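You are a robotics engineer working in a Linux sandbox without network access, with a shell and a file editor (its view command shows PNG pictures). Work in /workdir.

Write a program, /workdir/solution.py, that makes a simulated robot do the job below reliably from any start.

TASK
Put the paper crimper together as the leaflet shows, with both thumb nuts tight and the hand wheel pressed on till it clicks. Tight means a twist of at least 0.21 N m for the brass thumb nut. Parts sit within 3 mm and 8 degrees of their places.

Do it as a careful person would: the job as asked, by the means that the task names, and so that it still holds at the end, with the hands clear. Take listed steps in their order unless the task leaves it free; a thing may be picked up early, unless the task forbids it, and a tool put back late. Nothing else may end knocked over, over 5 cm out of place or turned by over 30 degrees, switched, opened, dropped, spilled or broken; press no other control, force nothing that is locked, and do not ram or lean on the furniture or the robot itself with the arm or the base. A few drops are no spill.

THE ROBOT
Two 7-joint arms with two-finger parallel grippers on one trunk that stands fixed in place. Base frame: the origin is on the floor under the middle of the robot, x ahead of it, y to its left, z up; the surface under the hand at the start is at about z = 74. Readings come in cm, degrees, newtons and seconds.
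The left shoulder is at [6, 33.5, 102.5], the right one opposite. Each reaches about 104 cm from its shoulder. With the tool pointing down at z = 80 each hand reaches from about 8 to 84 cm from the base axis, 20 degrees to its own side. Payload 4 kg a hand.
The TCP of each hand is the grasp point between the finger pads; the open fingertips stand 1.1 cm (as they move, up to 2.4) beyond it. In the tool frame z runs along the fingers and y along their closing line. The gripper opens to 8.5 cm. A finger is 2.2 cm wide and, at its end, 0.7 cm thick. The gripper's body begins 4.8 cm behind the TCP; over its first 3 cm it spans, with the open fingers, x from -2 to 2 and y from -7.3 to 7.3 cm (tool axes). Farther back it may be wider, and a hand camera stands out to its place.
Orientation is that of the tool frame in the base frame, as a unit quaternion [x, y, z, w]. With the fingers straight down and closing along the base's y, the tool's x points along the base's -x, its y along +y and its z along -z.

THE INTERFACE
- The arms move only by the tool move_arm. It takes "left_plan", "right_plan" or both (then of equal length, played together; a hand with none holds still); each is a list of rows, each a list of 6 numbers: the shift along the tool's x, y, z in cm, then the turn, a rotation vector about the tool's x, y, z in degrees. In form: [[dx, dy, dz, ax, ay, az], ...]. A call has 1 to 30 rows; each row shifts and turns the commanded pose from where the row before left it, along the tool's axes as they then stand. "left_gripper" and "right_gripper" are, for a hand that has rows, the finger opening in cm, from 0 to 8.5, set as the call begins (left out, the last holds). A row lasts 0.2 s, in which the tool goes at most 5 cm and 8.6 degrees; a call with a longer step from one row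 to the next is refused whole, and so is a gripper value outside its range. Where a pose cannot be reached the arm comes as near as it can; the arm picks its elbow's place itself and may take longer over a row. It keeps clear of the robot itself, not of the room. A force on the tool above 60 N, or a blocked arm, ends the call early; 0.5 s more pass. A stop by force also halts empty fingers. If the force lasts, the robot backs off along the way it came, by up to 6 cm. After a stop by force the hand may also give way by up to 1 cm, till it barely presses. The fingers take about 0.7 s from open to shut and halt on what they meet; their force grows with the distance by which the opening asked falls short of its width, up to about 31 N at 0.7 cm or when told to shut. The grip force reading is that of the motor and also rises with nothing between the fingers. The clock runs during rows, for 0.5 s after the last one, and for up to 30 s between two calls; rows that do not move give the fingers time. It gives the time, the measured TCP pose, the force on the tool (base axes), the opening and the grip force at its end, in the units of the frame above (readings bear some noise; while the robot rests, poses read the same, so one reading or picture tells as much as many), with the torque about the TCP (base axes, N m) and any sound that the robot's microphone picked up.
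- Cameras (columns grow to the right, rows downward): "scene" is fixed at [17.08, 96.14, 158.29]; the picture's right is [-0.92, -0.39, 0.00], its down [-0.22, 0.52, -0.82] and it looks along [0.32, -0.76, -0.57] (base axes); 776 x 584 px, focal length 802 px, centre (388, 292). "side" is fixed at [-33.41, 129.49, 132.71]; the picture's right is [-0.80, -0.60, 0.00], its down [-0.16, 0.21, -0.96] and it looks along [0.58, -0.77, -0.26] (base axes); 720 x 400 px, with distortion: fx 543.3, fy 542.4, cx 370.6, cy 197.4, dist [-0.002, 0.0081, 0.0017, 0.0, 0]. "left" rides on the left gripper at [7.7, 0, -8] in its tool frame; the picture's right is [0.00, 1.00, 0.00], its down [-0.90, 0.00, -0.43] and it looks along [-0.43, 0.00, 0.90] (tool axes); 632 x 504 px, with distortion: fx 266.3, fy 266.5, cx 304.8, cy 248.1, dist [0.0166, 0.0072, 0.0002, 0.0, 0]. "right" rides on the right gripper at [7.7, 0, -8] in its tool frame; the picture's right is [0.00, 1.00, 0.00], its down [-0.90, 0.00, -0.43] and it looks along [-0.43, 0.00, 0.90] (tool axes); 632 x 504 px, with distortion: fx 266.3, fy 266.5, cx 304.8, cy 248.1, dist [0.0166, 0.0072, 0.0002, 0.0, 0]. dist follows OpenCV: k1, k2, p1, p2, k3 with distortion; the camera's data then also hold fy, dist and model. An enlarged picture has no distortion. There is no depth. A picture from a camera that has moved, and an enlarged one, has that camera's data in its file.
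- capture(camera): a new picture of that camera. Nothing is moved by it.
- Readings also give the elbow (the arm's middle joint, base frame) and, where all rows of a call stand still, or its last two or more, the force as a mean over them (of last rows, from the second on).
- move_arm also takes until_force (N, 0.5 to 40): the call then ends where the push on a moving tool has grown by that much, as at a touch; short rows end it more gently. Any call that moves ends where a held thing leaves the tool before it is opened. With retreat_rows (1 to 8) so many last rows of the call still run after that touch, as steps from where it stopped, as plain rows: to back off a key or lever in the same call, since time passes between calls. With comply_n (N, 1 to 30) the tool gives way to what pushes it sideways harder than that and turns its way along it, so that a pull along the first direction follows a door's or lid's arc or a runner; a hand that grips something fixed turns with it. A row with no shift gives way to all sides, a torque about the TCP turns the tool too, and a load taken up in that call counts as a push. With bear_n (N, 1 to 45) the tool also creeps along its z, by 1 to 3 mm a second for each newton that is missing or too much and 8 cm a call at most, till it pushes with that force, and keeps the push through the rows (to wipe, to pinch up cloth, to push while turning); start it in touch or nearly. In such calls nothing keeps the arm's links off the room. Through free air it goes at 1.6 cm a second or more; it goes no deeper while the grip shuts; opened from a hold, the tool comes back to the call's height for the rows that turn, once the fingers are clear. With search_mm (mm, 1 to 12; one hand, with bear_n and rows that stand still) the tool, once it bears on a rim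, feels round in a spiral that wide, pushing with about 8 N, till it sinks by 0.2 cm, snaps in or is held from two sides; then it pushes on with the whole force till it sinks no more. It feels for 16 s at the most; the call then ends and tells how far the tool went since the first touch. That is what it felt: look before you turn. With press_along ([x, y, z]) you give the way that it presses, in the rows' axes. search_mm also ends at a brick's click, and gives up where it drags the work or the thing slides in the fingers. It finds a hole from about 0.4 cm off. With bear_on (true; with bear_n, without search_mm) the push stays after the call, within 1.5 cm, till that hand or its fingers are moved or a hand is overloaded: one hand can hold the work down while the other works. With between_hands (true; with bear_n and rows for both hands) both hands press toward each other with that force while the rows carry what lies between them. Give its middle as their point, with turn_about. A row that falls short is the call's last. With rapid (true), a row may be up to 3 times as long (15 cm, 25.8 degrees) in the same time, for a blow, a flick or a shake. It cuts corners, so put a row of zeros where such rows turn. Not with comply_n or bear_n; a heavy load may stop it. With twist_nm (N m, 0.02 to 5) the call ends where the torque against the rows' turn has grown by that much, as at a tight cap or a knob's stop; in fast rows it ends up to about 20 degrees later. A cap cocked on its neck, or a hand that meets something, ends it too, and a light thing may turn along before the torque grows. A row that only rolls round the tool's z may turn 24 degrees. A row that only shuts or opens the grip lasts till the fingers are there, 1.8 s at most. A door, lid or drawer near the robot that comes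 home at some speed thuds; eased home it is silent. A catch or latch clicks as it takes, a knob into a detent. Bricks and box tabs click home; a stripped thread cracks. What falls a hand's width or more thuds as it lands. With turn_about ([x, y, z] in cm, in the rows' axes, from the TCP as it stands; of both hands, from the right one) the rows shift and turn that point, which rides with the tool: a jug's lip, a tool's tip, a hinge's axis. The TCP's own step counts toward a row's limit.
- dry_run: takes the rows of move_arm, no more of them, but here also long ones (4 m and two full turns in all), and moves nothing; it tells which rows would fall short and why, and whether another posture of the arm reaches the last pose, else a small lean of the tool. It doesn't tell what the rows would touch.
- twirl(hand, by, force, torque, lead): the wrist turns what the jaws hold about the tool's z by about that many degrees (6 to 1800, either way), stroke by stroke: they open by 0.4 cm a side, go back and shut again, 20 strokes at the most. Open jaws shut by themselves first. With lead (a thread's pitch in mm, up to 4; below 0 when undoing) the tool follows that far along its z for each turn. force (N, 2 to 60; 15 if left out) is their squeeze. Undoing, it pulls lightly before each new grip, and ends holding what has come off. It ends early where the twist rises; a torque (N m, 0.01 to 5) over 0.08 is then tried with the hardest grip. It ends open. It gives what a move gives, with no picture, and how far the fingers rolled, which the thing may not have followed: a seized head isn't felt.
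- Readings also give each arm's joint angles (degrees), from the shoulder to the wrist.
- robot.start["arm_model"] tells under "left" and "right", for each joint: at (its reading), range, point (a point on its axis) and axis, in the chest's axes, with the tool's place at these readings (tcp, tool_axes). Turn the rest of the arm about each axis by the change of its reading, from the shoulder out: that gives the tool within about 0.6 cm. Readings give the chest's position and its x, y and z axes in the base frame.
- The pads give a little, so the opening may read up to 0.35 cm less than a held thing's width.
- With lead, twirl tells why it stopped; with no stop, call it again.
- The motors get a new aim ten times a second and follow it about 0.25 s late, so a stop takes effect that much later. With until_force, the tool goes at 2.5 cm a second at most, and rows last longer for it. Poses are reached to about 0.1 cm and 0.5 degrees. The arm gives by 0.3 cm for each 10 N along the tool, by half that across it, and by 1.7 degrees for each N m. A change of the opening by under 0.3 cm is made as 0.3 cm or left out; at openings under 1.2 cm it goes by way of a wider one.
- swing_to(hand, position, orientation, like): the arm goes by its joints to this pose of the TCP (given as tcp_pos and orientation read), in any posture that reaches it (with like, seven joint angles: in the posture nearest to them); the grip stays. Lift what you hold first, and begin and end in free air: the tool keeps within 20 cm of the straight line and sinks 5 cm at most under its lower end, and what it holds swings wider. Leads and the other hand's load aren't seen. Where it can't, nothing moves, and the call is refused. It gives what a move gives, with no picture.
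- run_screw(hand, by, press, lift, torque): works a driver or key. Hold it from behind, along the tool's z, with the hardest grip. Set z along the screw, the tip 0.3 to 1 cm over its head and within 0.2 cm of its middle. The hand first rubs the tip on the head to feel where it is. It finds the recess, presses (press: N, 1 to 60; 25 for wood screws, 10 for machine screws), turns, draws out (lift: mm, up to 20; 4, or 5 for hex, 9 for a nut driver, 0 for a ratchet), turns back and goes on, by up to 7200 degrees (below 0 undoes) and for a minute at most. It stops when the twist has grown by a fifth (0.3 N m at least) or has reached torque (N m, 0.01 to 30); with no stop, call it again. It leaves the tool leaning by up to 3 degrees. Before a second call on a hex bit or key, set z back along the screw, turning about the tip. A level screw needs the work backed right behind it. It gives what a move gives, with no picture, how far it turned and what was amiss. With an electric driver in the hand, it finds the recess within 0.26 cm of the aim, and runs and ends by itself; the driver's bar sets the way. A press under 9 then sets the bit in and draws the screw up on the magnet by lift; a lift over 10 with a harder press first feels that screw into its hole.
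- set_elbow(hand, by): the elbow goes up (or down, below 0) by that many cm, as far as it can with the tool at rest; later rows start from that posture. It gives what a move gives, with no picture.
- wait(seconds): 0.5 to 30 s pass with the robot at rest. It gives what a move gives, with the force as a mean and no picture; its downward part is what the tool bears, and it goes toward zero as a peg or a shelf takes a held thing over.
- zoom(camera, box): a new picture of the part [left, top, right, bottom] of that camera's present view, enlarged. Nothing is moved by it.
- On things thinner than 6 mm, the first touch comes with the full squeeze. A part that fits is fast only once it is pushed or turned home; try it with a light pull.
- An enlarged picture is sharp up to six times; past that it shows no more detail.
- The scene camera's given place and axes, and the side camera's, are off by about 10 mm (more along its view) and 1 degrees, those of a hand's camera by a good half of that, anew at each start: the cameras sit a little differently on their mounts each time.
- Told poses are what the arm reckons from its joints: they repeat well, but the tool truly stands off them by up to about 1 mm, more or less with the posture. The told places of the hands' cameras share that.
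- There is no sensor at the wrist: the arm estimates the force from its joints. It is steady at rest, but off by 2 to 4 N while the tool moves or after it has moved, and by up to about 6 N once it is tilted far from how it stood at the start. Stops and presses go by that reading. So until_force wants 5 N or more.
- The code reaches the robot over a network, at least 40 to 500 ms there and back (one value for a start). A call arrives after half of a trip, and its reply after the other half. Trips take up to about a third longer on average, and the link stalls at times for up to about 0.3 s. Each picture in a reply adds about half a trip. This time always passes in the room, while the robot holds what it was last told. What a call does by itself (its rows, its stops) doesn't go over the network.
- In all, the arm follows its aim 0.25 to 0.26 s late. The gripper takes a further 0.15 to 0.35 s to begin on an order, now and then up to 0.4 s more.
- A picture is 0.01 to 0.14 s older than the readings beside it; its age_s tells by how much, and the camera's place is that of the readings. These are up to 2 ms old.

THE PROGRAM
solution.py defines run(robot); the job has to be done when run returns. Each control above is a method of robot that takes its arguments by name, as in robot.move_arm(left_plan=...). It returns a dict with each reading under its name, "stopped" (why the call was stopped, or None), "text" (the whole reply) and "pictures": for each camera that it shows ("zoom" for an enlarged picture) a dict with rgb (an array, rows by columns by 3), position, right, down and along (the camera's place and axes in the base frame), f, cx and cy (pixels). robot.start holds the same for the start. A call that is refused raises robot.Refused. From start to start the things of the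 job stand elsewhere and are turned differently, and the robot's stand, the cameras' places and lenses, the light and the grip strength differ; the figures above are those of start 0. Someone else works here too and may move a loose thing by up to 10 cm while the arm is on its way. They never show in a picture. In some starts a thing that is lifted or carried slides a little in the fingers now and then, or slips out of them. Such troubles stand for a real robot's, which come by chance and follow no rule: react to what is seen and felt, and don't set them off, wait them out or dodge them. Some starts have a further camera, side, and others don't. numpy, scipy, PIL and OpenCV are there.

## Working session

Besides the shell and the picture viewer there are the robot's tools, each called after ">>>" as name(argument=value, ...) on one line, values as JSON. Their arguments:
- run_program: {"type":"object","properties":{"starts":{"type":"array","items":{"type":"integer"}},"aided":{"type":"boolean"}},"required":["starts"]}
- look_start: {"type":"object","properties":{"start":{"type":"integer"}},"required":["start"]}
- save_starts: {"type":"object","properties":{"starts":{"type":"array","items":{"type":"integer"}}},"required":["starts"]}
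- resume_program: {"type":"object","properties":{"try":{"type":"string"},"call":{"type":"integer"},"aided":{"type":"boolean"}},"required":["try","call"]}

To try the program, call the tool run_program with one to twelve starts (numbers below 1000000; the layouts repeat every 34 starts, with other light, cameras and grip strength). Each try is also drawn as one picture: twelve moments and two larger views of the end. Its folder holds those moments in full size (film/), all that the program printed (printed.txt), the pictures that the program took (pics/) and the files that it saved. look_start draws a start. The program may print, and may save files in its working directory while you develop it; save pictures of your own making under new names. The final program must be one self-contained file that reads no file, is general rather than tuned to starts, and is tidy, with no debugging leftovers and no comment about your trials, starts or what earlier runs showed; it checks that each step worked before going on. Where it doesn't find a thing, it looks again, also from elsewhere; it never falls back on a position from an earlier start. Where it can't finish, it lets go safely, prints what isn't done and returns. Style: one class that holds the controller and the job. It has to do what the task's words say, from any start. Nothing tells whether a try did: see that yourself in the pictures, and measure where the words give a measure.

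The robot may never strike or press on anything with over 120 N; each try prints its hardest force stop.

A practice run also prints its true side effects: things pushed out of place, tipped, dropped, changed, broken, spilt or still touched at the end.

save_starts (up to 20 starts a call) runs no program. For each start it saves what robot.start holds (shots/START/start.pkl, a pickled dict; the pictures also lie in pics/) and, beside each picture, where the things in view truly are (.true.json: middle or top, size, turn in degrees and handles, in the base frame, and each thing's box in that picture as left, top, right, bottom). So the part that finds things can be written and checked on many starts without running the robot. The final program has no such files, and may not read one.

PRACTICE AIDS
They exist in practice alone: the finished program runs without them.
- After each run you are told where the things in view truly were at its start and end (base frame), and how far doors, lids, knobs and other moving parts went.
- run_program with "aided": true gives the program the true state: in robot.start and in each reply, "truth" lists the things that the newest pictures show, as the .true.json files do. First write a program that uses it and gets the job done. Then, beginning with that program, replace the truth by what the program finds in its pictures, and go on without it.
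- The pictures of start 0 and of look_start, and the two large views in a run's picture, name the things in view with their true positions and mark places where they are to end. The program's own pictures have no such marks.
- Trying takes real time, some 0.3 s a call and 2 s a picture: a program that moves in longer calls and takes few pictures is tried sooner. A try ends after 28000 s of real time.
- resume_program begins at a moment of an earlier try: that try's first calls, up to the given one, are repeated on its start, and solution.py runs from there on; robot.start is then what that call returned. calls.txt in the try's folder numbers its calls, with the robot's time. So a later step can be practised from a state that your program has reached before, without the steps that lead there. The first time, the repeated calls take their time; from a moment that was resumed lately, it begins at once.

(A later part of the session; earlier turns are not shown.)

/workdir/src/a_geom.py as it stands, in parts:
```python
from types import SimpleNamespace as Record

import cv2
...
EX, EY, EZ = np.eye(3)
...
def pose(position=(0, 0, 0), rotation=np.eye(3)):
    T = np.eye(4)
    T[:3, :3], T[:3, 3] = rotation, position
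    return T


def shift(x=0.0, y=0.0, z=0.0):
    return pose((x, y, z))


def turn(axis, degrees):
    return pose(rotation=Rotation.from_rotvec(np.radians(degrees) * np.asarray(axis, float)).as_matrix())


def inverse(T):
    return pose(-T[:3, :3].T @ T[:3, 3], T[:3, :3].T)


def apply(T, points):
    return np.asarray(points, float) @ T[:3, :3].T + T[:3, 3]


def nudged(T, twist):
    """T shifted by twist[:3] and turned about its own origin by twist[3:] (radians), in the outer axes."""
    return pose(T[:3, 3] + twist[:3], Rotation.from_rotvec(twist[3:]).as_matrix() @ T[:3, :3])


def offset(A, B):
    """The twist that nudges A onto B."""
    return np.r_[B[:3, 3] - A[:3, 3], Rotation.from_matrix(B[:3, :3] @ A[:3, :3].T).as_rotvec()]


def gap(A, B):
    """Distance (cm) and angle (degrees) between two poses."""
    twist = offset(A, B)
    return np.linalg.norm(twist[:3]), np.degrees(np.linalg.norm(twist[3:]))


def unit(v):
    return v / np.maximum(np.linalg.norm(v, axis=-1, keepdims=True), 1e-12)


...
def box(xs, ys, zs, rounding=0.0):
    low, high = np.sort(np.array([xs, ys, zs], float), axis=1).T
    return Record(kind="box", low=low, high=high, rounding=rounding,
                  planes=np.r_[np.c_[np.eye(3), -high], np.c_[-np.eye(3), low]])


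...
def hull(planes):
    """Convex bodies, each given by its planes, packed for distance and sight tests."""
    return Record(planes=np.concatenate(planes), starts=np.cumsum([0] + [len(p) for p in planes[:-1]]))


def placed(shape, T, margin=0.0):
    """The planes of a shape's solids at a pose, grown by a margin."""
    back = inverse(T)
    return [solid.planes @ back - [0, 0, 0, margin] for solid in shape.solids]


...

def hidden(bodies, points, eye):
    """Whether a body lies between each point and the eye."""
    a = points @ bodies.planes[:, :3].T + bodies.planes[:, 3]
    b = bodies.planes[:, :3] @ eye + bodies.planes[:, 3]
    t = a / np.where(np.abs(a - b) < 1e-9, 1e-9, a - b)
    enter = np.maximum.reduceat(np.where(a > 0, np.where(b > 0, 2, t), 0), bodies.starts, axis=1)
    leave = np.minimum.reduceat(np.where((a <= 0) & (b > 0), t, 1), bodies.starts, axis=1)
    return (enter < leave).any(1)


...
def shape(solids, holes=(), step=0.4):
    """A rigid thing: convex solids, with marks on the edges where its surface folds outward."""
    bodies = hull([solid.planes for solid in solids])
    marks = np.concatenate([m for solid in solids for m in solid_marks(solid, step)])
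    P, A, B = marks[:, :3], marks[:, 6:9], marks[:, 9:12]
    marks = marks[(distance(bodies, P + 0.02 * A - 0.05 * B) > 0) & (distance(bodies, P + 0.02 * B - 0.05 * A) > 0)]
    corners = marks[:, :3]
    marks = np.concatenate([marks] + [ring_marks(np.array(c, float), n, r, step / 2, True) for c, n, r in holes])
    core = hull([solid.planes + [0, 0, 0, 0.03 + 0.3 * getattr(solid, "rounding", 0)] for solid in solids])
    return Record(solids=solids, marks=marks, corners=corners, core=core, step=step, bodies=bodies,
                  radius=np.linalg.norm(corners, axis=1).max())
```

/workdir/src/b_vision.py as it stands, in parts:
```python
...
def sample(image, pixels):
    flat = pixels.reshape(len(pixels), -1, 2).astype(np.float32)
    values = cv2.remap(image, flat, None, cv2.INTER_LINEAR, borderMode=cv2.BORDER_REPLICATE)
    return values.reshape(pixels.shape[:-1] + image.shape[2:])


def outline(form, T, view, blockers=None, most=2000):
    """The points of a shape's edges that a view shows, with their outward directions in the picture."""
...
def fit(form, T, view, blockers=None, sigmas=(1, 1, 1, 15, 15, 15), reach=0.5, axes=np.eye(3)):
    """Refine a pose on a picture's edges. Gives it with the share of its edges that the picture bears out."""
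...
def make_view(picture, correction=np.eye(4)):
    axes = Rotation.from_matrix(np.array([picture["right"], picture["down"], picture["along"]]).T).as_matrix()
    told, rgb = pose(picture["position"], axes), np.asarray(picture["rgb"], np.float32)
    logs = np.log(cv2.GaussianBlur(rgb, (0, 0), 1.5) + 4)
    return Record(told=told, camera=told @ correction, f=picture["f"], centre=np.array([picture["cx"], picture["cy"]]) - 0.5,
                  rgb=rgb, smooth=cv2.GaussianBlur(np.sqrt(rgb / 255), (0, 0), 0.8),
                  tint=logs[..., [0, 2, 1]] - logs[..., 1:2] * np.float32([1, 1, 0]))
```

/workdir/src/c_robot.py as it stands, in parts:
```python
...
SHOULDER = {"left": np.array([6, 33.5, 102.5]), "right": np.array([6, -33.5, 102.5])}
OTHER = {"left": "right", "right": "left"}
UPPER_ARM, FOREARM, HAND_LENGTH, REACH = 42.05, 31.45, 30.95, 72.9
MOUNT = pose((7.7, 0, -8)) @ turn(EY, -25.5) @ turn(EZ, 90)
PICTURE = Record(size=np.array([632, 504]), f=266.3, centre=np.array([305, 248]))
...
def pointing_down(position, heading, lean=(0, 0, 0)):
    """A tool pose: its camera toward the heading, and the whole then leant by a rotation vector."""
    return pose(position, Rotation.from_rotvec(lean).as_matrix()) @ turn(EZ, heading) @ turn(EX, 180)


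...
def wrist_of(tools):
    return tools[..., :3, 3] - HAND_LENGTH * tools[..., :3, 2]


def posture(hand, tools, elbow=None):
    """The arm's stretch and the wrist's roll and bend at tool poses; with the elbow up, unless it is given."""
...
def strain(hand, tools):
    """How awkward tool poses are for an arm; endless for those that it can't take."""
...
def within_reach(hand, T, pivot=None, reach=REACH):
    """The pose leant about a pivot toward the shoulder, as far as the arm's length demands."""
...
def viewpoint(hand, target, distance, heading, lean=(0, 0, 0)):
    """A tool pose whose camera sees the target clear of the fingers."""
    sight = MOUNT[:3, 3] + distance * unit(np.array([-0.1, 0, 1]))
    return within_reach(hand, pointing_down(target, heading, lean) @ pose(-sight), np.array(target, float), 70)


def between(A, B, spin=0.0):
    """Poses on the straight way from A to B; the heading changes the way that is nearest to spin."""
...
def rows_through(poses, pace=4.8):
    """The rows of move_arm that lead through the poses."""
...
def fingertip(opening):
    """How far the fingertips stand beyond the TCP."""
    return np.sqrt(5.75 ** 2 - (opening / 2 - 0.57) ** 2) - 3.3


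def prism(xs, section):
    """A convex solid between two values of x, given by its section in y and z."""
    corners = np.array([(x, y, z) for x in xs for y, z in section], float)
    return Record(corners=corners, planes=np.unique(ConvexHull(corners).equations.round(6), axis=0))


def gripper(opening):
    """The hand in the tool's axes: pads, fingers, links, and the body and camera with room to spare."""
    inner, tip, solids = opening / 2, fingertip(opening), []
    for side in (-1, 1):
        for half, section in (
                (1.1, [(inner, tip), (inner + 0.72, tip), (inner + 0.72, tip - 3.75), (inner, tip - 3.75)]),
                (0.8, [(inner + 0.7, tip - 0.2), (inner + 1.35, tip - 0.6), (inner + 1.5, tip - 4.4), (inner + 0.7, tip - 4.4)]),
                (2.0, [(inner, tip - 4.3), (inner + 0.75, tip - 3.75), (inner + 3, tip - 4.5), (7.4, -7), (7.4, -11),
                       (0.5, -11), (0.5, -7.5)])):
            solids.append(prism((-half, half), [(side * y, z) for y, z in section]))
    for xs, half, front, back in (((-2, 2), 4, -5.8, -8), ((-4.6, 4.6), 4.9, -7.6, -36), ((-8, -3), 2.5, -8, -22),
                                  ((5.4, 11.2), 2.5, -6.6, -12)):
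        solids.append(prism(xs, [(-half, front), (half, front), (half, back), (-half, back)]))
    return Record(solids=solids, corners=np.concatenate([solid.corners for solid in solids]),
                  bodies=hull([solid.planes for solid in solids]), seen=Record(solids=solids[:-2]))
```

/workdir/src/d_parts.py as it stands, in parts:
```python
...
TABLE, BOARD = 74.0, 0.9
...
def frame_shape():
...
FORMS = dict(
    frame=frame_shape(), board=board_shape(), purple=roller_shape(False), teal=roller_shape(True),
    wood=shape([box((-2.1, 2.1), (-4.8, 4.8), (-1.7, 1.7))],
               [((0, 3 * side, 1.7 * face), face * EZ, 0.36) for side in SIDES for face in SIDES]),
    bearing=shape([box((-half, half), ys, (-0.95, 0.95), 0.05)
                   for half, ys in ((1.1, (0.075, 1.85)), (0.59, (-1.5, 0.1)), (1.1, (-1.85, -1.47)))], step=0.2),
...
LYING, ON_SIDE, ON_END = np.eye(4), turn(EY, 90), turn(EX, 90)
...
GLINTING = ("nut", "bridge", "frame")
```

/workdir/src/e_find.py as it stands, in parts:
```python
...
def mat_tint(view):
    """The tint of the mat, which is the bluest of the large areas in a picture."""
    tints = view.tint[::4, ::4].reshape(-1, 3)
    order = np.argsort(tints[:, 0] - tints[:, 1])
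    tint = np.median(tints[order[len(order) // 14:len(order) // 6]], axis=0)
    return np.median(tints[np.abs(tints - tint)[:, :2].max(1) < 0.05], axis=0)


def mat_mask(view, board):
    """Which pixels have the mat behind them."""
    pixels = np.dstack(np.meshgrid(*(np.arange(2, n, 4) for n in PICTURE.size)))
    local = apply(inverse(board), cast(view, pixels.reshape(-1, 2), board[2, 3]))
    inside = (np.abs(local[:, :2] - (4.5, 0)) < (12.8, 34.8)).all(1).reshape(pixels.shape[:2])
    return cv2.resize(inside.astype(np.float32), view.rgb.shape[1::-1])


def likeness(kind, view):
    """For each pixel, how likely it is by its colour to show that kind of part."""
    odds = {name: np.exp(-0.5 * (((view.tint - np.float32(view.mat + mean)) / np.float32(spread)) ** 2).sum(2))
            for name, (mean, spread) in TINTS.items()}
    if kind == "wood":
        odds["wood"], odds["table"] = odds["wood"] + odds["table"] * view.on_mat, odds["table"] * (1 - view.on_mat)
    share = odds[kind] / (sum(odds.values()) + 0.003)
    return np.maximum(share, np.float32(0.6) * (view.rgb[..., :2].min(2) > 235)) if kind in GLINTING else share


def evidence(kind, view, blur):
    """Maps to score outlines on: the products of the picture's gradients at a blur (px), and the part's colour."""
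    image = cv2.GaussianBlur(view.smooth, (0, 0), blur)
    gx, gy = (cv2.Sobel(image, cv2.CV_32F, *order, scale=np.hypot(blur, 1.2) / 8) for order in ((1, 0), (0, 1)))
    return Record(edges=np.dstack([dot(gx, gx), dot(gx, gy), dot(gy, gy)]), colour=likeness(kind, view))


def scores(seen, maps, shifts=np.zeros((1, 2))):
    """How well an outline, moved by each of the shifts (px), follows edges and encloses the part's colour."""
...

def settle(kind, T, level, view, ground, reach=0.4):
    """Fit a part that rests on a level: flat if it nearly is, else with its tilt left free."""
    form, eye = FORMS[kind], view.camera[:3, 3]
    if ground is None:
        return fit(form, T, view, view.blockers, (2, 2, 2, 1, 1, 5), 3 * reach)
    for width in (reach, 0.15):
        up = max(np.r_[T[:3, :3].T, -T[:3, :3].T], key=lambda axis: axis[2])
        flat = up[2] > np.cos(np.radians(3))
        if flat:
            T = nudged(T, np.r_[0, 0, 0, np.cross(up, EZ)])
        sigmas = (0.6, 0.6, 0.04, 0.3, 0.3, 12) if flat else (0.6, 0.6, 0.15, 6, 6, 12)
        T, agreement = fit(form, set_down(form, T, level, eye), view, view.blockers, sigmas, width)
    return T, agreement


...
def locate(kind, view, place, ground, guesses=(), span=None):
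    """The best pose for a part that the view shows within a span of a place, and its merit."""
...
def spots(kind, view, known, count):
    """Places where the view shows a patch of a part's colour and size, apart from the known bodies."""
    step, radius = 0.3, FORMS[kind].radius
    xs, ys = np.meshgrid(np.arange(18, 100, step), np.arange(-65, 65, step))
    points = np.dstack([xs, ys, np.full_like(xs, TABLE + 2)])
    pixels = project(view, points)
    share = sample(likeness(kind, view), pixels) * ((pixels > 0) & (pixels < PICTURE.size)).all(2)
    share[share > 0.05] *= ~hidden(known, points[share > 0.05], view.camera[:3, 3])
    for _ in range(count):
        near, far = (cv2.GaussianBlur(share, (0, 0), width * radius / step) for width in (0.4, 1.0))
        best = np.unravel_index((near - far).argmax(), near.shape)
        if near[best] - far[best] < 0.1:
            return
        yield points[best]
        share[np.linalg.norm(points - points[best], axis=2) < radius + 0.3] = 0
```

```bash
cd /workdir && python3 - <<'E'
s=open('src/a_geom.py').read()
s=s.replace("from types import SimpleNamespace as Record\n","from itertools import product\nfrom types import SimpleNamespace as Record\n")
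s=s.replace('''    return Record(solids=solids, marks=marks, corners=corners, core=core, step=step, bodies=bodies,
''','''    flanks = [np.linspace(solid.start, solid.end, 9) + solid.radius * side
              for solid in solids if solid.kind == "rod" and solid.radius > 0.5 for side in solid.normals]
    return Record(solids=solids, marks=marks, corners=corners, skin=np.concatenate([corners] + flanks), core=core, step=step,
''')
s=s.replace('''def hidden(bodies''','''def clearance(body, poses, world):
    """For each pose of a body, the room that is left between it and the world."""
    turns, places = poses[:, :3, :3], poses[:, None, :3, 3]
    room = distance(world.bodies, body.points @ turns.transpose(0, 2, 1) + places).min(1)
    if len(world.points) and room.max() > 0:
        room = np.minimum(room, distance(body.bodies, (world.points - places) @ turns).min(1))
    return room


def hidden(bodies''')
open('src/a_geom.py','w').write(s)

s=open('src/c_robot.py').read()
a=s.index('def gripper(')
s=s[:a]+'''@cache
def gripper(width, play=0.0):
    """The hand in the tool's axes, its fingers with play outward: pads, fingers, links, body and camera."""
    inner, tip, solids = width / 2, fingertip(width), []
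    back = inner + 0.72 + play
    for side, (half, section) in product((-1, 1), (
            (1.1, [(inner, tip), (back, tip), (back, tip - 3.75), (inner, tip - 3.75)]),
            (0.8, [(back, tip - 0.2), (back + 0.65, tip - 0.6), (back + 0.8, tip - 4.4), (back, tip - 4.4)]),
            (2.0, [(inner, tip - 4.3), (back, tip - 3.75), (back + 2.3, tip - 4.5), (7.4, -7), (7.4, -11), (0.5, -11), (0.5, -7.5)]))):
        solids.append(prism((-half, half), [(side * y, z) for y, z in section]))
    for xs, half, front, rear in (((-2, 2), 4, -5.8, -8), ((-4.6, 4.6), 4.9, -7.6, -36), ((-8, -3), 2.5, -8, -22),
                                  ((5.4, 11.2), 2.5, -6.6, -12)):
        solids.append(prism(xs, [(-half, front), (half, front), (half, rear), (-half, rear)]))
    return Record(solids=solids, points=np.concatenate([solid.corners for solid in solids]),
                  bodies=hull([solid.planes for solid in solids]), in_sight=Record(solids=solids[:-2]))
'''
open('src/c_robot.py','w').write(s)
s=open('src/a_geom.py').read()
s=s.replace("from itertools","from functools import cache\nfrom itertools")
open('src/a_geom.py','w').write(s)

s=open('src/d_parts.py').read()
s=s.replace('''    frame=frame_shape(), board''','''    table=shape([box((0, 200), (-200, 200), (TABLE - 10, TABLE))], step=100),
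    leaflet=shape([box((0, 1), (-25, 25), (0, 32))], step=1.5),
    frame=frame_shape(), board''')
s+='''
COUNTS = dict(purple=1, teal=1, bridge=1, wheel=1, wood=2, bearing=4, nut=2)
HOLDERS = dict(purple=shift(14.3, 23.5, 1.8), teal=shift(14.3, -22.5, 1.8), bridge=shift(7, 23.5, 1.4), wheel=shift(5.5, -30.9, 2.2))
LEAFLET = shift(22.5, 0, -BOARD) @ turn(EY, 27)


def seat(kind, name, T, entry, way=EZ):
    """A part's place in the frame; it comes from the side of way, and meets the frame at the distance entry."""
    return Record(kind=kind, name=name, T=T, entry=entry, way=way)


def bearing_seats(level, height):
    return [seat("bearing", f"{level} {name} bearing block", turn(EZ, yaw) @ shift(0, 7.4, height), 9.83 - height)
            for name, yaw in (("left", 0), ("right", 180))]


STEPS = [[seat("wood", "rear wooden block", shift(5.5, 0, 2.7), 1.6), seat("wood", "front wooden block", shift(-5.5, 0, 2.7), 1.6)],
         [seat("purple", "purple roller", shift(z=3.15), 6.33)],
         bearing_seats("lower", 4.7),
         [seat("teal", "teal roller", shift(z=6.25), 3.23)],
         bearing_seats("upper", 7.8),
         [seat("bridge", "bridge", shift(z=9.3), 2.1)],
         [seat("nut", "left thumb nut", shift(-1.52, 6.7, 10.45), 1.3), seat("nut", "right thumb nut", shift(1.52, -6.7, 10.45), 1.3)],
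         [seat("wheel", "hand wheel", shift(0, -10.3, 6.25), 1.8, -EY)]]


def turns(axis, step, flip=None):
    """All turns about an axis in such steps, and the same after a half turn about the axis flip."""
    ways = [turn(axis, angle) for angle in np.arange(0, 360, step)]
    return np.array(ways + [way @ turn(flip, 180) for way in ways if flip is not None])


SYMMETRIES = dict(wood=turns(EZ, 180, EY), purple=turns(EY, 5, EZ), teal=turns(EY, 5), bearing=turns(EY, 180),
                  bridge=turns(EZ, 180), nut=turns(EZ, 30, EX), wheel=turns(EY, 7.5, EZ))


def pinch(width, face, offsets, depths, across=EX, middle=0.0, most=180):
    """Two faces to grip, and the ways to do so: slanted by up to most, shifted along them, the tips so deep past their middle."""
    base = pointing_down((0, middle, 0), 0 if across is EY else 90)
    return Record(width=width, face=face, offsets=offsets, depths=depths, most=most, T=ON_SIDE @ base if across is EZ else base)


ROLLER_PINCH = pinch(3.0, (5.4, 0.6), (0, -1.2, 1.2, -2.4, 2.4), (0.6, 0.9, 1.2), most=30)
PINCHES = dict(
    wood=[pinch(4.2, (4.8, 1.7), (0, -1.2, 1.2, -2.4, 2.4), (-0.6, 0, 0.6, 1.2)),
          pinch(3.4, (4.8, 2.1), (0,), (-0.6, 0.3, 1.2), EZ)],
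    purple=[ROLLER_PINCH], teal=[ROLLER_PINCH],
    bearing=[pinch(2.2, (0.89, 0.95), np.arange(-4, 5) * 0.3, (-0.1, 0.25, 0.6, 0.9), middle=0.96),
             pinch(3.7, (1.1, 0.95), (0, -0.5, 0.5), (-0.2, 0.1, 0.4, 0.7), EY),
             pinch(1.9, (0.89, 1.1), (0, -0.5, 0.5), (0, 0.4, 0.8), EZ, 0.96)],
    bridge=[pinch(4.8, (8, 0.4), (0, -1.2, 1.2), (0.15, 0.5, 0.9))],
    nut=[pinch(2.7, (0.36, 0.75), (0,), (-0.15, 0.15, 0.45, 0.75))],
    wheel=[pinch(4.4, (0.9, 0.6), (0, -0.4, 0.4), (0.3, 0.6, 0.9, 1.2))])


@cache
def grasps(kind):
    """The ways to hold a part: poses of the tool in the part's axes, with their widths and how poor the hold is."""
    found = []
    for faces in PINCHES[kind]:
        tip, hand, rows = fingertip(faces.width), gripper(faces.width + 0.4), []
        grid = np.array([(x, 0, z) for x, z in product(*(np.linspace(-half, half, int(half / 0.06)) for half in faces.face))])
        for slant, heading, aside, depth in product(np.arange(-172.5, 181, 7.5), (0, 180), faces.offsets, faces.depths):
            T = turn(EY, slant) @ turn(EZ, heading) @ shift(aside, 0, depth - tip)
            local = apply(inverse(T), grid)
            touched = grid[(np.abs(local[:, 0]) < 1.1) & (local[:, 2] < tip - 0.05) & (local[:, 2] > tip - 3.75)]
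            if abs(slant) <= faces.most and len(touched) > 3:
                rows.append((faces.T @ T, len(touched), np.linalg.norm(apply(faces.T, touched.mean(0)))))
        fullest = np.percentile([area for _, area, _ in rows], 80)
        for T, area, lever in rows:
            if area > 0.3 * fullest and distance(hand.bodies, apply(inverse(T), FORMS[kind].skin)).min() > 0.1:
                found.append((T, faces.width, 0.4 * max(fullest / area - 1, 0) + (lever / 2.2) ** 2))
    poses, widths, costs = map(np.array, zip(*found))
    return Record(poses=poses, widths=widths, costs=costs)
'''
open('src/d_parts.py','w').write(s)
E
cat > src/f_job.py <<'E'


# ---------------------------------------------------------------- the job

PLAY, APPROACH, HOVER = 0.45, 4.5, 0.8
SURE = dict(frame=0.7, wood=0.8, purple=0.78, teal=0.78, bridge=0.85, wheel=0.85, bearing=0.68, nut=0.85)
LOOKOUTS = [("right", (5, -22), 0), ("left", (5, 22), 0), ("left", (-12, 12), -50), ("right", (-12, -12), 50),
            ("right", (10, -34), -60), ("left", (10, 34), 60), ("left", (14, 4), -70), ("right", (14, -4), 70),
            ("right", (-24, -30), 0), ("left", (-24, 30), 0), ("left", (-26, 0), 0)]


class Crimper:
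    """Controls the robot and puts the paper crimper together."""

    def __init__(self, robot):
        self.robot, self.state = robot, robot.start
        self.correction = {hand: np.eye(4) for hand in SHOULDER}
        self.mat, self.parked = {}, set()
        self.frame, self.parts, self.held, self.done = None, [], None, []

    # ------------------------------------------------------------ readings and the model of the scene

    def tool(self, hand):
        return pose(self.state[hand + "_tcp_pos"], Rotation.from_quat(self.state[hand + "_orientation"]).as_matrix())

    def width(self, hand):
        return float(np.clip(round(self.state[hand + "_grip_width"], 1), 0, 8.5))

    def loose(self, kind):
        return [part for part in self.parts if part.kind == kind and part.seat is None]

    def forget(self, part):
        self.parts = [other for other in self.parts if other is not part]

    def things(self, without=None):
        """The shapes in the scene, with their poses."""
        things = [(FORMS["table"], np.eye(4))]
        if self.frame is not None:
            things += [(FORMS["board"], self.frame), (FORMS["frame"], self.frame), (FORMS["leaflet"], self.frame @ LEAFLET)]
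        return things + [(FORMS[part.kind], part.T) for part in self.parts if part is not without]

    def world(self, without=None, near=None):
        """What the hands must keep clear of, or the part of it that is near a place."""
        things = self.things(without)
        planes = [planes for form, T in things for planes in placed(form, T)]
        points = np.concatenate([apply(T, form.skin) for form, T in things])
        if near is not None:
            planes = [body for body in planes if (body @ np.r_[near, 1]).max() < 19]
            points = points[np.linalg.norm(points - near, axis=1) < 19]
        return Record(bodies=hull(planes), points=points, board=self.frame)

    def hand_with_load(self, hand):
        shape = gripper(self.width(hand), PLAY)
        if self.held is None or self.held.hand != hand:
            return shape
        form, T = FORMS[self.held.kind], self.held.T
        return Record(points=np.r_[shape.points, apply(T, form.skin[::3])],
                      bodies=hull([solid.planes for solid in shape.solids] + placed(form, T)))

    # ------------------------------------------------------------ moving

    def send(self, hand, rows, opening=None, **options):
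        """Play rows, and tell whether they ran to their end."""
        if opening is not None:
            options[hand + "_gripper"] = float(np.clip(opening, 0, 8.5))
        self.parked.discard(hand)
        for first in range(0, len(rows), 30):
            self.state = self.robot.move_arm(**{hand + "_plan": rows[first:first + 30]}, **options)
            if self.state["stopped"]:
                return False
        return True

    def play(self, hand, poses, **options):
        return self.send(hand, rows_through([self.tool(hand), *poses]), **options)

    def grip(self, hand, opening):
        self.send(hand, [[0.0] * 6] * 3, opening)

    def reach(self, hand, goal, tolerance=0.1):
        """Go to a pose nearby, and correct until the readings are within the tolerance."""
        for _ in range(5):
            miss, angle = gap(self.tool(hand), goal)
            if miss < tolerance and angle < 0.25 + 3 * tolerance:
                break
            self.play(hand, [goal, goal])

    def route(self, hand, goal):
        """The lowest way up, across and down to a pose that leaves room round the hand and its load."""
        start, world, body = self.tool(hand), self.world(), self.hand_with_load(hand)
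        bearings = [np.degrees(np.arctan2(*(wrist_of(T) - SHOULDER[hand])[1::-1])) for T in (start, goal)]
        spin = posture(hand, goal)[1] - posture(hand, start, self.state[hand + "_elbow"])[1] + bearings[1] - bearings[0]
        for height in max(start[2, 3], goal[2, 3]) + np.arange(0, 21, 2):
            A, B = (shift(z=height - T[2, 3]) @ T for T in (start, goal))
            across = np.array([within_reach(hand, T) for T in [A] + between(A, B, spin)])
            if clearance(body, across, world).min() > 1.5:
                break
        rise, fall = ([within_reach(hand, T) for T in between(*leg)] if gap(*leg)[0] > 0.1 else [] for leg in ((start, A), (B, goal)))
        return rise + list(across[1:]) + fall

    def travel(self, hand, goal, opening=None):
        """Go to a pose through free air, with the other hand out of the way."""
        self.park(OTHER[hand])
        self.follow(hand, goal, opening)

    def follow(self, hand, goal, opening=None):
        if not self.play(hand, self.route(hand, goal), opening=opening) or gap(self.tool(hand), goal)[0] > 2:
            raise RuntimeError(f"the {hand} arm was stopped on its way: {self.state['stopped']}")

    def park(self, hand):
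        if hand not in self.parked:
            self.follow(hand, pointing_down((36, np.sign(SHOULDER[hand][1]) * 44, 102), 0))
            self.parked.add(hand)

    def back_out(self, hand, opening=None):
        """Open the fingers, if asked to, and draw them straight back."""
        if opening is not None:
            self.held = None
            self.grip(hand, opening)
        self.play(hand, [within_reach(hand, self.tool(hand) @ shift(z=-step)) for step in (0.5, 1.5, 3, APPROACH)])

    # ------------------------------------------------------------ seeing

    def look(self, hand, place, radius, without=None):
        """An enlarged picture of what lies within a radius of a place, and what is known to block it."""
        camera = self.tool(hand) @ MOUNT @ self.correction[hand]
        local = apply(inverse(camera), place)
        size = PICTURE.size * np.clip(2 * radius / max(local[2], 1) * PICTURE.f / PICTURE.size[1], 0.2, 1)
        corner = np.clip(local[:2] / max(local[2], 1) * PICTURE.f + PICTURE.centre - size / 2, 0, PICTURE.size - size)
        reply = self.robot.zoom(camera=hand, box=[int(v) for v in (*corner, *(corner + size))])
        view = make_view(reply["pictures"]["zoom"], self.correction[hand])
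        view.mat = self.mat.setdefault(hand, mat_tint(view))
        view.hand = placed(gripper(self.width(hand)).in_sight, self.tool(hand), 0.1)
        view.on_mat = 0 if self.frame is None else mat_mask(view, self.frame)
        self.block(view, without)
        return view

    def block(self, view, without=None, frame=True):
        things = [(form, T) for form, T in self.things(without)[2:] if frame or form is not FORMS["frame"]]
        view.blockers = hull(view.hand + [planes for form, T in things for planes in placed(form, T, -0.03)])

    def look_from(self, hand, place, distance, turned, radius, lean=(0, 0, 0)):
        """Look down on a place, the camera turned by so much from the side that is far from the shoulder."""
        heading = np.degrees(np.arctan2(*(place - SHOULDER[hand])[1::-1])) * (turned != 0) + turned
        self.travel(hand, viewpoint(hand, place, distance, heading, lean), 8.5)
        return self.look(hand, place, radius)

    def sight_frame(self, hand):
        """Search for the frame from high up."""
        places = [(62, 0), (58, 18), (58, -18), (74, 0), (44, 0)] if self.frame is None else [self.frame[:2, 3]] * 2
        for attempt, place in enumerate(places):
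            self.mat.pop(hand, None)
            view = self.look_from(hand, np.r_[place, TABLE + 1], 45 - 3 * attempt, 0, 24)
            self.block(view, frame=False)
            for spot in spots("frame", view, hull(view.hand), 2):
                T, sureness = locate("frame", view, spot, None)
                if sureness > SURE["frame"]:
                    return view, T
        raise RuntimeError("the frame is not in sight")

    def calibrate(self, hand):
        """Find the frame, and from views of it from several sides how the hand's camera truly sits."""
        view, T = self.sight_frame(hand)
        frame, sightings = T, [(view.told, inverse(view.camera) @ T)]
        self.correction[hand], frame = hand_eye(sightings, self.correction[hand], frame)
        for distance, turned, lean in ((30, -80, 0), (26, 1, -0.3), (30, 80, 0), (33, 40, -0.15), (33, -40, -0.15)):
            view = self.look_from(hand, frame[:3, 3] + 3 * EZ, distance, turned, 15, lean * EY)
            self.block(view, frame=False)
            fits = []
            for dx, dy in ((0, 0), (1, 1), (1, -1), (-1, 1), (-1, -1)):
                T = fit(FORMS["frame"], shift(dx, dy) @ frame, view, view.blockers, (2, 2, 2, 1, 1, 2), 1.5)[0]
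                fits.append(fit(FORMS["frame"], T, view, view.blockers, (2, 2, 2, 1, 1, 2), 0.4))
            T, agreement = max(fits, key=lambda result: result[1])
            if agreement > 0.65:
                sightings.append((view.told, inverse(view.camera) @ T))
                self.correction[hand], frame = hand_eye(sightings, self.correction[hand], frame)
            if len(sightings) == 4:
                self.frame = frame if self.frame is None else nudged(frame, offset(frame, self.frame) / 2)
                return
        raise RuntimeError("the frame can't be measured")

    def missing(self, kind):
        return COUNTS[kind] - sum(part.kind == kind for part in self.parts)

    def survey(self, hand, place, turned):
        """Look down on a place near the frame, and note the parts there that aren't known yet."""
        view = self.look_from(hand, apply(self.frame, (*place, 0)), 42, turned, 22)
        for kind in COUNTS:
            known = [(FORMS[part.kind], part.T) for part in self.parts if part.kind == kind]
            known += [(FORMS["frame"], self.frame)] * (kind == "bridge")
            masked = hull(view.hand + [planes for form, T in known for planes in placed(form, T, 0.5)])
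            for spot in spots(kind, view, masked, self.missing(kind) + 2):
                if self.missing(kind):
                    guesses = [self.frame @ HOLDERS[kind]] if kind in HOLDERS else []
                    T, sureness = locate(kind, view, spot, self.world(near=spot), guesses)
                    if sureness > SURE[kind] and all(gap(T, part.T)[0] > 1.5 for part in self.parts):
                        self.parts.append(Record(kind=kind, T=T, seat=None))
                        self.block(view)

    def search(self, kinds):
        """Look from one place after another until no part of these kinds is missing."""
        for lookout in LOOKOUTS:
            if not any(self.missing(kind) for kind in kinds):
                return
            self.survey(*lookout)

    def look_again(self, hand, part):
        """Measure a loose part from close by; it is forgotten if it isn't there any more."""
        form, place = FORMS[part.kind], part.T[:3, 3]
        view = self.look(hand, place, form.radius + 2.5, part)
        in_holder = part.kind in HOLDERS and gap(part.T, self.frame @ HOLDERS[part.kind])[0] < 0.7
        T, sureness = locate(part.kind, view, place, self.world(part, place), [part.T] * in_holder, 1.2)
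        if sureness < SURE[part.kind] - 0.1:
            self.forget(part)
            return False
        part.T = min(T @ SYMMETRIES[part.kind], key=lambda same: gap(same, part.T)[1])
        return True

    # ------------------------------------------------------------ choosing how to hold and move a part

    @staticmethod
    def easiest(tools, costs, shape, world, sweep):
        """Of a few tool poses, the cheapest that leaves room for the hand, also backed out and along a sweep."""
        best = (np.inf, None)
        for index in np.argsort(costs)[:6]:
            if costs[index] >= best[0]:
                break
            T = tools[index]
            room = clearance(shape, T[None], world)[0]
            if room > 0.1:
                way = [T @ shift(z=-step) for step in (1.5, 3)] + [pose(share * sweep[index]) @ T for share in (0.3, 0.65, 1)]
                room = min(room, clearance(shape, np.array(way), world).min())
                if room > 0.1:
                    best = min(best, (costs[index] + (max(0.45 - room, 0) / 0.3) ** 2, index))
        return best

    def plan(self, part, goals, limit=np.inf):
        """The cheapest hand and grasp to take a part to one of the goals (pose, sweep, cost), or None."""
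        options, choices, best = grasps(part.kind), [], None
        targets, sweeps, extra = (np.array([getattr(goal, name) for goal in goals]) for name in ("T", "sweep", "cost"))
        picks, puts = part.T @ SYMMETRIES[part.kind][:, None] @ options.poses, targets[:, None] @ options.poses
        raised, lifts = puts.copy(), np.tile(2.5 * EZ, (len(picks), 1))
        raised[..., :3, 3] += sweeps[:, None]
        for hand in SHOULDER:
            pick_costs = np.maximum(strain(hand, picks), strain(hand, picks @ shift(z=-APPROACH)))
            put_costs = np.maximum(strain(hand, puts), strain(hand, raised)) + extra[:, None]
            if part.kind == "nut" and goals[0].seat:
                upright = np.maximum(posture(hand, raised)[0] - REACH, 0)
                put_costs = np.where((puts[..., 2, 2] < -0.9999) & (upright < 2.5), upright + np.abs(posture(hand, raised)[1]) / 200
                                     + np.maximum(posture(hand, raised)[0] - 68, 0) ** 2 / 16, np.inf)
            bounds = options.costs + pick_costs.min(0) + put_costs.min(0) + 0.15 * (hand in self.parked)
            choices += [(bounds[j], hand, j, pick_costs[:, j], put_costs[:, j]) for j in np.flatnonzero(bounds < limit)]
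        here, there = self.world(part, part.T[:3, 3]), self.world(part, targets[:, :3, 3].mean(0))
        for bound, hand, j, pick_costs, put_costs in sorted(choices, key=lambda choice: choice[0]):
            if bound >= limit:
                break
            shape = gripper(options.widths[j], PLAY)
            pick_cost, i = self.easiest(picks[:, j], pick_costs, shape, here, lifts)
            put_cost, k = self.easiest(puts[:, j], put_costs, shape, there, sweeps) if i is not None else (np.inf, None)
            cost = bound + pick_cost - pick_costs.min() + put_cost - put_costs.min()
            if cost < limit:
                limit, best = cost, Record(part=part, hand=hand, width=options.widths[j], goal=goals[k], cost=cost,
                                           grasp=options.poses[j], symmetry=SYMMETRIES[part.kind][i])
        return best

    def seat_goals(self, seats):
        return [Record(T=self.frame @ seat.T @ same, sweep=self.frame[:3, :3] @ seat.way * (seat.entry + HOVER), cost=0,
                       seat=seat, symmetry=same) for seat in seats for same in SYMMETRIES[seat.kind]]

    def table_goals(self, part, attitudes):
        """Poses for setting a part down on the freest spot before the board, from pairs of attitude and cost."""
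        others = [other.T[:3, 3] for other in self.parts if other is not part] + [np.zeros(3)]
        spot = max(apply(self.frame, [(-18, y, 0) for y in (0, -5, 5, -10, 10)]),
                   key=lambda spot: min(np.linalg.norm(others - spot, axis=1).min(), 11))
        goals = []
        for T, cost in attitudes:
            T = pose(spot, T[:3, :3])
            T[2, 3] += TABLE - apply(T, FORMS[part.kind].corners)[:, 2].min()
            goals.append(Record(T=T, sweep=3 * EZ, cost=cost, seat=None))
        return goals

    def choose(self, seats):
        """The next move: a part straight to a seat, else onto the table so that it can go there next, else just out of a corner."""
        kind = seats[0].kind
        tips = [(np.eye(4), 0)] + [(turn(axis, angle), 0.1 * abs(angle)) for axis in (EX, EY) for angle in (-15, -7.5, 7.5, 15)]
        ready = [(turn(EZ, yaw) @ self.frame @ seats[0].T @ tip @ same, cost + abs(yaw) / 100)
                 for yaw in (0, -40, 40) for tip, cost in tips for same in (np.eye(4), turn(EY, 180))[:1 + (kind != "bridge")]]
        for stage in range(3):
            best = None
            for part in self.loose(kind):
                level = nudged(part.T, np.r_[0, 0, 0, np.cross(upright_axis(part.T), EZ)])
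                goals = (self.seat_goals(seats) if stage == 0 else self.table_goals(part, ready) if stage == 1 else
                         self.table_goals(part, [(turn(EZ, yaw) @ level, 0) for yaw in range(0, 360, 30)]))
                best = self.plan(part, goals, best.cost if best else 14) or best
            if best:
                return best
        return None

    # ------------------------------------------------------------ handling a part

    def holding(self):
        return -0.55 < self.state[self.held.hand + "_grip_width"] - self.held.width < 0.3

    def pick(self, move):
        """Take a part as planned, and tell whether it is in the hand."""
        hand, part = move.hand, move.part
        planned = part.T
        self.travel(hand, part.T @ move.symmetry @ move.grasp @ shift(z=-APPROACH), move.width + 2 * PLAY)
        if not self.look_again(hand, part):
            return False
        tool = part.T @ move.symmetry @ move.grasp
        room = clearance(gripper(move.width, PLAY), tool[None], self.world(part, tool[:3, 3]))[0]
        if gap(planned, part.T)[0] > 1 or gap(planned, part.T)[1] > 15 or room < 0.02:
            return False
        tool = within_reach(hand, tool, reach=REACH + 0.3)
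        self.reach(hand, within_reach(hand, tool @ shift(z=-3), reach=REACH + 0.3))
        if not self.play(hand, [tool @ shift(z=-step) for step in (2, 1, 0.5, 0.25, 0)], until_force=10):
            self.back_out(hand)
            self.forget(part)
            return False
        self.reach(hand, tool, 0.06)
        self.grip(hand, 0)
        self.forget(part)
        self.held = Record(hand=hand, kind=part.kind, width=move.width, T=inverse(move.grasp))
        if not self.holding():
            self.back_out(hand, move.width + 2 * PLAY)
            return False
        self.play(hand, [within_reach(hand, shift(z=step) @ self.tool(hand)) for step in (0.3, 0.8, 1.6, 2.8)])
        return True

    def measure_held(self, view):
        """Measure how the part sits between the fingers."""
        held, tool = self.held, self.tool(self.held.hand)
        form, maps = FORMS[held.kind], evidence(held.kind, view, 1.0)
        pads = shift(z=fingertip(held.width) - 0.6)

        def attempt(slide, sigmas, reach):
            T, agreement = fit(form, tool @ pads @ slide @ inverse(pads) @ held.T, view, view.blockers, sigmas, reach, tool[:3, :3])
            return 0.4 * agreement + 0.6 * scores(outline(form, T, view, view.blockers), maps)[0][0], T

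        results = [attempt(np.eye(4), (0.1, 0.1, 0.06, 0.3, 0.4, 0.3), 0.3)]
        for x, z, angle in product((0, -0.5, 0.5), (0, 0.5), (0, -10, 10)):
            score, T = attempt(shift(x, 0, z) @ turn(EY, angle), (0.5, 0.1, 0.5, 0.5, 8, 0.5), 0.5)
            results.append((score - 0.03, T))
        score, T = max(results, key=lambda result: result[0])
        held.T = inverse(tool) @ T
        return score

    def line_up(self, goal):
        """Measure the frame and the held part in one picture. Gives the tool's pose with the part in its seat."""
        hand, form = self.held.hand, FORMS[self.held.kind]
        view = self.look(hand, apply(self.tool(hand), self.held.T[:3, 3]), form.radius + 4)
        self.measure_held(view)
        view.hand = view.hand + placed(form, self.tool(hand) @ self.held.T, 0.1)
        self.block(view, frame=False)
        frame, agreement = fit(FORMS["frame"], self.frame, view, view.blockers, (0.15, 0.15, 0.1, 0.15, 0.15, 0.25), 0.35)
        return (frame if agreement > 0.5 else self.frame) @ goal.seat.T @ goal.symmetry @ inverse(self.held.T)

    def insert(self, goal):
        """Bring the held part into its seat, and tell whether it went all the way."""
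        hand, entry, way = self.held.hand, goal.seat.entry, unit(goal.sweep)
        self.travel(hand, within_reach(hand, pose(goal.sweep) @ goal.T @ inverse(self.held.T)))
        for attempt in range(4):
            if not self.holding():
                return False
            home = self.line_up(goal)
            self.reach(hand, within_reach(hand, pose(way * (entry + 0.3)) @ home, reach=REACH + 0.3), 0.04)
            depths = np.r_[np.arange(entry + 0.15, entry - 0.5, -0.15), np.arange(entry - 0.9, 0.5, -0.5), 0.3, 0.15, 0, -0.15]
            self.play(hand, [pose(way * depth) @ home for depth in depths], until_force=10)
            if (self.tool(hand) - home)[:3, 3] @ way < 0.2:
                return True
            self.play(hand, [pose(way * depth) @ home for depth in (entry + 0.3, entry + HOVER)])
        return False

    def set_aside(self, goal):
        """Set the held part down on the table, and note where it has come to lie."""
        held = self.held
        home = goal.T @ inverse(held.T)
        self.travel(held.hand, pose(goal.sweep) @ home)
        if self.holding():
            self.play(held.hand, [shift(z=z) @ home for z in (2, 1.5, 1, 0.7, 0.5, 0.35, 0.2, 0.1, 0)], until_force=7)
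        self.back_out(held.hand, held.width + 2 * PLAY)
        self.parts.append(Record(kind=held.kind, T=goal.T, seat=None))
        self.look_again(held.hand, self.parts[-1])

    def fit_parts(self, seats):
        """Fill the seats of one step of the leaflet."""
        kind = seats[0].kind
        for _ in range(8 * len(seats)):
            vacant = [seat for seat in seats if seat.name not in self.done]
            if not vacant:
                return
            self.search([kind])
            move = self.choose(vacant)
            if move is None:
                raise RuntimeError(f"no {vacant[0].name} is within reach")
            if not self.pick(move):
                continue
            if move.goal.seat is None:
                self.set_aside(move.goal)
            elif self.insert(move.goal):
                self.back_out(move.hand, move.width + 2 * PLAY)
                self.parts.append(Record(kind=kind, T=self.frame @ move.goal.seat.T, seat=move.goal.seat))
                self.done.append(move.goal.seat.name)
            else:
                raise RuntimeError("insert failed")

    def prepare(self):
        for hand, place, turned in LOOKOUTS[:2]:
            self.calibrate(hand)
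            self.survey(hand, place, turned)
        self.search(COUNTS)

    def run(self):
        self.prepare()
        for seats in STEPS:
            self.fit_parts(seats)


def run(robot):
    Crimper(robot).run()
E
python3 - <<'E'
s=open('/workdir/src/e_find.py').read()
s=s.replace('''def settle(kind''','''def upright_axis(T):
    """The one of a pose's axes, either way round, that points most nearly up."""
    return max(np.r_[T[:3, :3].T, -T[:3, :3].T], key=lambda axis: axis[2])


def settle(kind''').replace("up = max(np.r_[T[:3, :3].T, -T[:3, :3].T], key=lambda axis: axis[2])","up = upright_axis(T)")
s=s.replace('''def likeness(kind, view):''','''def likeness(kind, view, glints=True):''').replace("if kind in GLINTING else share","if glints and kind in GLINTING else share")
s=s.replace('share = sample(likeness(kind, view), pixels)','share = sample(likeness(kind, view, kind != "nut"), pixels)').replace("[:8]:","[:12]:")
s+='''

def hand_eye(sightings, correction, frame):
    """The camera's correction and the frame's pose that fit the sightings (told camera pose, frame as seen from it)."""
    def misfit(x):
        C, F = nudged(correction, x[:6]), nudged(frame, x[6:])
        return np.concatenate([offset(told @ C @ seen, F) / np.repeat([0.06, 0.003], 3) for told, seen in sightings]
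                              + [offset(np.eye(4), C) / [0.5, 0.5, 1, 0.015, 0.015, 0.015],
                                 [(F[2, 3] - TABLE - BOARD) / 0.15, F[0, 2] / 0.001, F[1, 2] / 0.001]])

    x = least_squares(misfit, np.zeros(12), loss="soft_l1", f_scale=2).x
    return nudged(correction, x[:6]), nudged(frame, x[6:])
'''
open('/workdir/src/e_find.py','w').write(s)
E
cat > t13.py <<'E'
from dev import *
import time
def truth_parts(s):
    th={}
    for f in glob.glob(f'shots/{s}/pics/*.true.json'):
        for o in json.load(open(f))['things']: th[(o['name'],tuple(o['centre']))]=o
    F=shift(*(np.array([o for o in th.values() if 'frame' in o['name']][0]['centre'])-[0,0,5.5])); parts=[]
    for o in th.values():
        n=o['name']; c=np.array(o['centre'])
        for k in HOLDERS:
            if k in n: parts.append(Record(kind=k,T=F@HOLDERS[k],seat=None))
        for k in('wood','bearing','nut'):
            if k in n:
                R=turn(EZ,o['yaw']-90)
                if o['tilt']==90: R=R@ON_SIDE
                elif o['tilt']:
                    l=c[:2]-F[:2,3]-[4.5,0]; ax=np.argmax(np.abs(l)-[14,36]); R=turn(np.cross(EZ,np.eye(3)[ax]*np.sign(l[ax])),o['tilt'])@R
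                T=pose(c)@R; lo=apply(T,FORMS[k].corners)[:,2].min(); T[2,3]+=(74 if lo<74.45 else 74.9)-lo
                parts.append(Record(kind=k,T=T,seat=None))
    return F,parts
def desc(m):
    G=m.part.T@m.symmetry@m.grasp; P=m.goal.T@m.grasp; f=lambda T:'%.0f/%.0f/%.0f l%.0f'%(*posture(m.hand,T),np.degrees(np.arccos(-T[2,2])))
    return f"{m.goal.seat.name if m.goal.seat else 'TABLE '+m.part.kind:26s} {m.hand[0]} c{m.cost:.1f} w{m.width} pick {f(G)} put {f(P)} tcp {np.round(m.grasp[:3,3],1)} cam {np.round(P[:2,0],1)}"
if __name__=='__main__':
  t=time.time(); print({k:len(grasps(k).costs) for k in PINCHES},time.time()-t)
  for s in map(int,sys.argv[1:]):
    c=Crimper(Record(start={})); c.frame,c.parts=truth_parts(s); print('==',s,c.frame[:2,3])
    for seats in STEPS:
        for _ in range(7):
            vac=[x for x in seats if x.name not in c.done]
            if not vac: break
            t=time.time(); m=c.choose(vac)
            if m is None: print('NONE',vac[0].name,round(time.time()-t,1)); break
            print(desc(m),round(time.time()-t,1),'s')
            T=m.goal.T
            if m.goal.seat: c.done.append(m.goal.seat.name); m.part.seat=m.goal.seat
            else:
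                T=nudged(T,np.r_[0,0,0,np.cross(upright_axis(T),EZ)]); T[2,3]+=74-apply(T,FORMS[m.part.kind].corners)[:,2].min()
            m.part.T=T; c.parked={OTHER[m.hand]}
E
export OMP_NUM_THREADS=1 OPENBLAS_NUM_THREADS=1; timeout 500 python3 t13.py 0 4
```

```text
{'wood': 1140, 'purple': 258, 'teal': 258, 'bearing': 5280, 'bridge': 436, 'nut': 352, 'wheel': 1152} 1.299720287322998
== 0 [64.5 -6.5]
front wooden block         l c0.1 w4.2 pick 57/-67/50 l0 put 67/-53/67 l0 tcp [ 0. -0. -1.] cam [ 0. -1.] 0.0 s
rear wooden block          r c0.5 w4.2 pick 53/-77/45 l0 put 70/67/75 l0 tcp [ 0. -0. -1.] cam [-0.  1.] 0.1 s
TABLE purple               l c0.5 w3.0 pick 69/-75/63 l10 put 57/-45/49 l0 tcp [-0.   0.   1.5] cam [-0. -1.] 1.6 s
TABLE purple               l c0.0 w3.0 pick 57/-45/49 l0 put 57/-45/49 l0 tcp [-0.   0.   1.5] cam [-0. -1.] 2.2 s
TABLE purple               l c0.0 w3.0 pick 57/-45/49 l0 put 57/-45/49 l0 tcp [-0.   0.   1.5] cam [-0. -1.] 2.2 s
TABLE purple               l c0.0 w3.0 pick 57/-45/49 l0 put 57/-45/49 l0 tcp [-0.   0.   1.5] cam [-0. -1.] 2.1 s
TABLE purple               l c0.0 w3.0 pick 57/-45/49 l0 put 57/-45/49 l0 tcp [-0.   0.   1.5] cam [-0. -1.] 2.1 s
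TABLE purple               l c0.0 w3.0 pick 57/-45/49 l0 put 57/-45/49 l0 tcp [-0.   0.   1.5] cam [-0. -1.] 2.1 s
TABLE purple               l c0.0 w3.0 pick 57/-45/49 l0 put 57/-45/49 l0 tcp [-0.   0.   1.5] cam [-0. -1.] 2.1 s
lower left bearing block   l c0.3 w3.7 pick 59/47/53 l0 put 68/29/72 l0 tcp [-0.  -0.  -2.2] cam [1. 0.] 0.7 s
lower right bearing block  r c0.5 w3.7 pick 63/-32/59 lnan put 62/-19/61 l0 tcp [-0.5 -0.  -2.2] cam [1. 0.] 0.6 s
teal roller                r c0.2 w3.0 pick 68/86/58 l10 put 65/65/68 l0 tcp [-0.   0.   1.5] cam [0. 1.] 0.0 s
upper left bearing block   l c1.2 w2.2 pick 52/54/47 l17 put 68/118/74 l0 tcp [ 0.   1.6 -2.2] cam [-0.  1.] 0.3 s
TABLE bearing              l c7.1 w3.7 pick 52/-55/43 l38 put 68/121/79 l37 tcp [-2.3 -0.  -1.1] cam [0.6 0.5] 0.6 s
upper right bearing block  r c0.7 w2.2 pick 45/-71/33 l0 put 63/-107/65 l0 tcp [-0.   1.6  2.2] cam [-0. -1.] 0.3 s
bridge                     l c0.9 w4.8 pick 67/-83/66 l8 put 70/-60/77 l8 tcp [-0.   0.2  1.6] cam [-0. -1.] 0.1 s
left thumb nut             r c0.5 w2.7 pick 61/108/56 l0 put 68/-1/78 l0 tcp [ 0.  -0.  -2.2] cam [0.9 0.5] 0.4 s
TABLE nut                  l c0.6 w2.7 pick 62/105/55 l8 put 68/-35/74 l8 tcp [-0.  -0.3  2.2] cam [-0. -1.] 0.3 s
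right thumb nut            r c0.5 w2.7 pick 44/67/32 l0 put 65/11/72 l0 tcp [-0.   0.   2.2] cam [0.9 0.5] 0.2 s
hand wheel                 r c0.0 w4.4 pick 65/94/63 l0 put 62/74/61 l0 tcp [-0.  -0.4  1.3] cam [0. 1.] 0.7 s
== 4 [69.5  3.5]
front wooden block         l c0.2 w4.2 pick 49/8/29 l9 put 66/-63/65 l0 tcp [-0.  0.  1.] cam [-0. -1.] 0.1 s
rear wooden block          l c3.0 w4.2 pick 69/97/67 l22 put 73/-75/80 l15 tcp [ 0.   0.4 -1.6] cam [ 0. -1.] 0.1 s
TABLE purple               l c0.7 w3.0 pick 70/-84/59 l15 put 55/-57/46 l0 tcp [-0.   0.   1.8] cam [-0. -1.] 1.1 s
TABLE purple               l c0.0 w3.0 pick 55/-57/46 l0 put 55/-57/46 l0 tcp [-0.   0.   1.5] cam [-0. -1.] 2.2 s
TABLE purple               l c0.0 w3.0 pick 55/-57/46 l0 put 55/-57/46 l0 tcp [-0.   0.   1.5] cam [-0. -1.] 2.1 s
TABLE purple               l c0.0 w3.0 pick 55/-57/46 l0 put 55/-57/46 l0 tcp [-0.   0.   1.5] cam [-0. -1.] 2.1 s
TABLE purple               l c0.0 w3.0 pick 55/-57/46 l0 put 55/-57/46 l0 tcp [-0.   0.   1.5] cam [-0. -1.] 2.1 s
TABLE purple               l c0.0 w3.0 pick 55/-57/46 l0 put 55/-57/46 l0 tcp [-0.   0.   1.5] cam [-0. -1.] 2.1 s
TABLE purple               l c0.0 w3.0 pick 55/-57/46 l0 put 55/-57/46 l0 tcp [-0.   0.   1.5] cam [-0. -1.] 2.1 s
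lower left bearing block   l c0.6 w3.7 pick 65/-134/63 l0 put 68/20/73 l0 tcp [-0.  -0.  -2.2] cam [1. 0.] 0.7 s
lower right bearing block  l c1.0 w3.7 pick 49/52/27 l15 put 67/39/58 l15 tcp [-0.6 -0.  -2.1] cam [1. 0.] 1.2 s
teal roller                r c1.3 w3.0 pick 70/85/59 l17 put 67/62/59 l12 tcp [-0.  -0.2  1.8] cam [-0.  1.] 0.1 s
upper left bearing block   l c2.0 w3.7 pick 68/-19/68 l23 put 65/22/62 l8 tcp [-0.3  0.   2.5] cam [1. 0.] 0.4 s
TABLE bearing              l c7.1 w3.7 pick 66/-120/73 l38 put 61/-55/64 l37 tcp [-2.3 -0.  -1.1] cam [-0.6 -0.5] 0.8 s
upper right bearing block  r c1.1 w2.2 pick 55/-68/48 l8 put 69/-109/75 l8 tcp [-0.   1.8  2.1] cam [-0. -1.] 0.3 s
bridge                     l c1.6 w4.8 pick 71/-90/77 l8 put 70/-69/78 l8 tcp [-0.   0.2  1.6] cam [-0. -1.] 0.0 s
right thumb nut            r c3.8 w2.7 pick 59/-51/53 l0 put 74/5/103 l0 tcp [ 0.  -0.  -2.2] cam [0.9 0.5] 0.4 s
TABLE nut                  r c0.3 w2.7 pick 64/-21/61 l0 put 53/59/44 l0 tcp [ 0.  -0.  -2.2] cam [-0.  1.] 0.1 s
left thumb nut             l c0.5 w2.7 pick 61/-49/55 l0 put 68/-9/78 l0 tcp [ 0.  -0.  -2.2] cam [ 0.9 -0.5] 0.2 s
hand wheel                 r c0.4 w4.4 pick 65/-96/57 l8 put 66/65/61 l8 tcp [ 0.  -0.4 -1.3] cam [-0.  1.] 0.9 s/workdir/t13.py:22: RuntimeWarning: invalid value encountered in arccos
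  G=m.part.T@m.symmetry@m.grasp; P=m.goal.T@m.grasp; f=lambda T:'%.0f/%.0f/%.0f l%.0f'%(*posture(m.hand,T),np.degrees(np.arccos(-T[2,2])))
```

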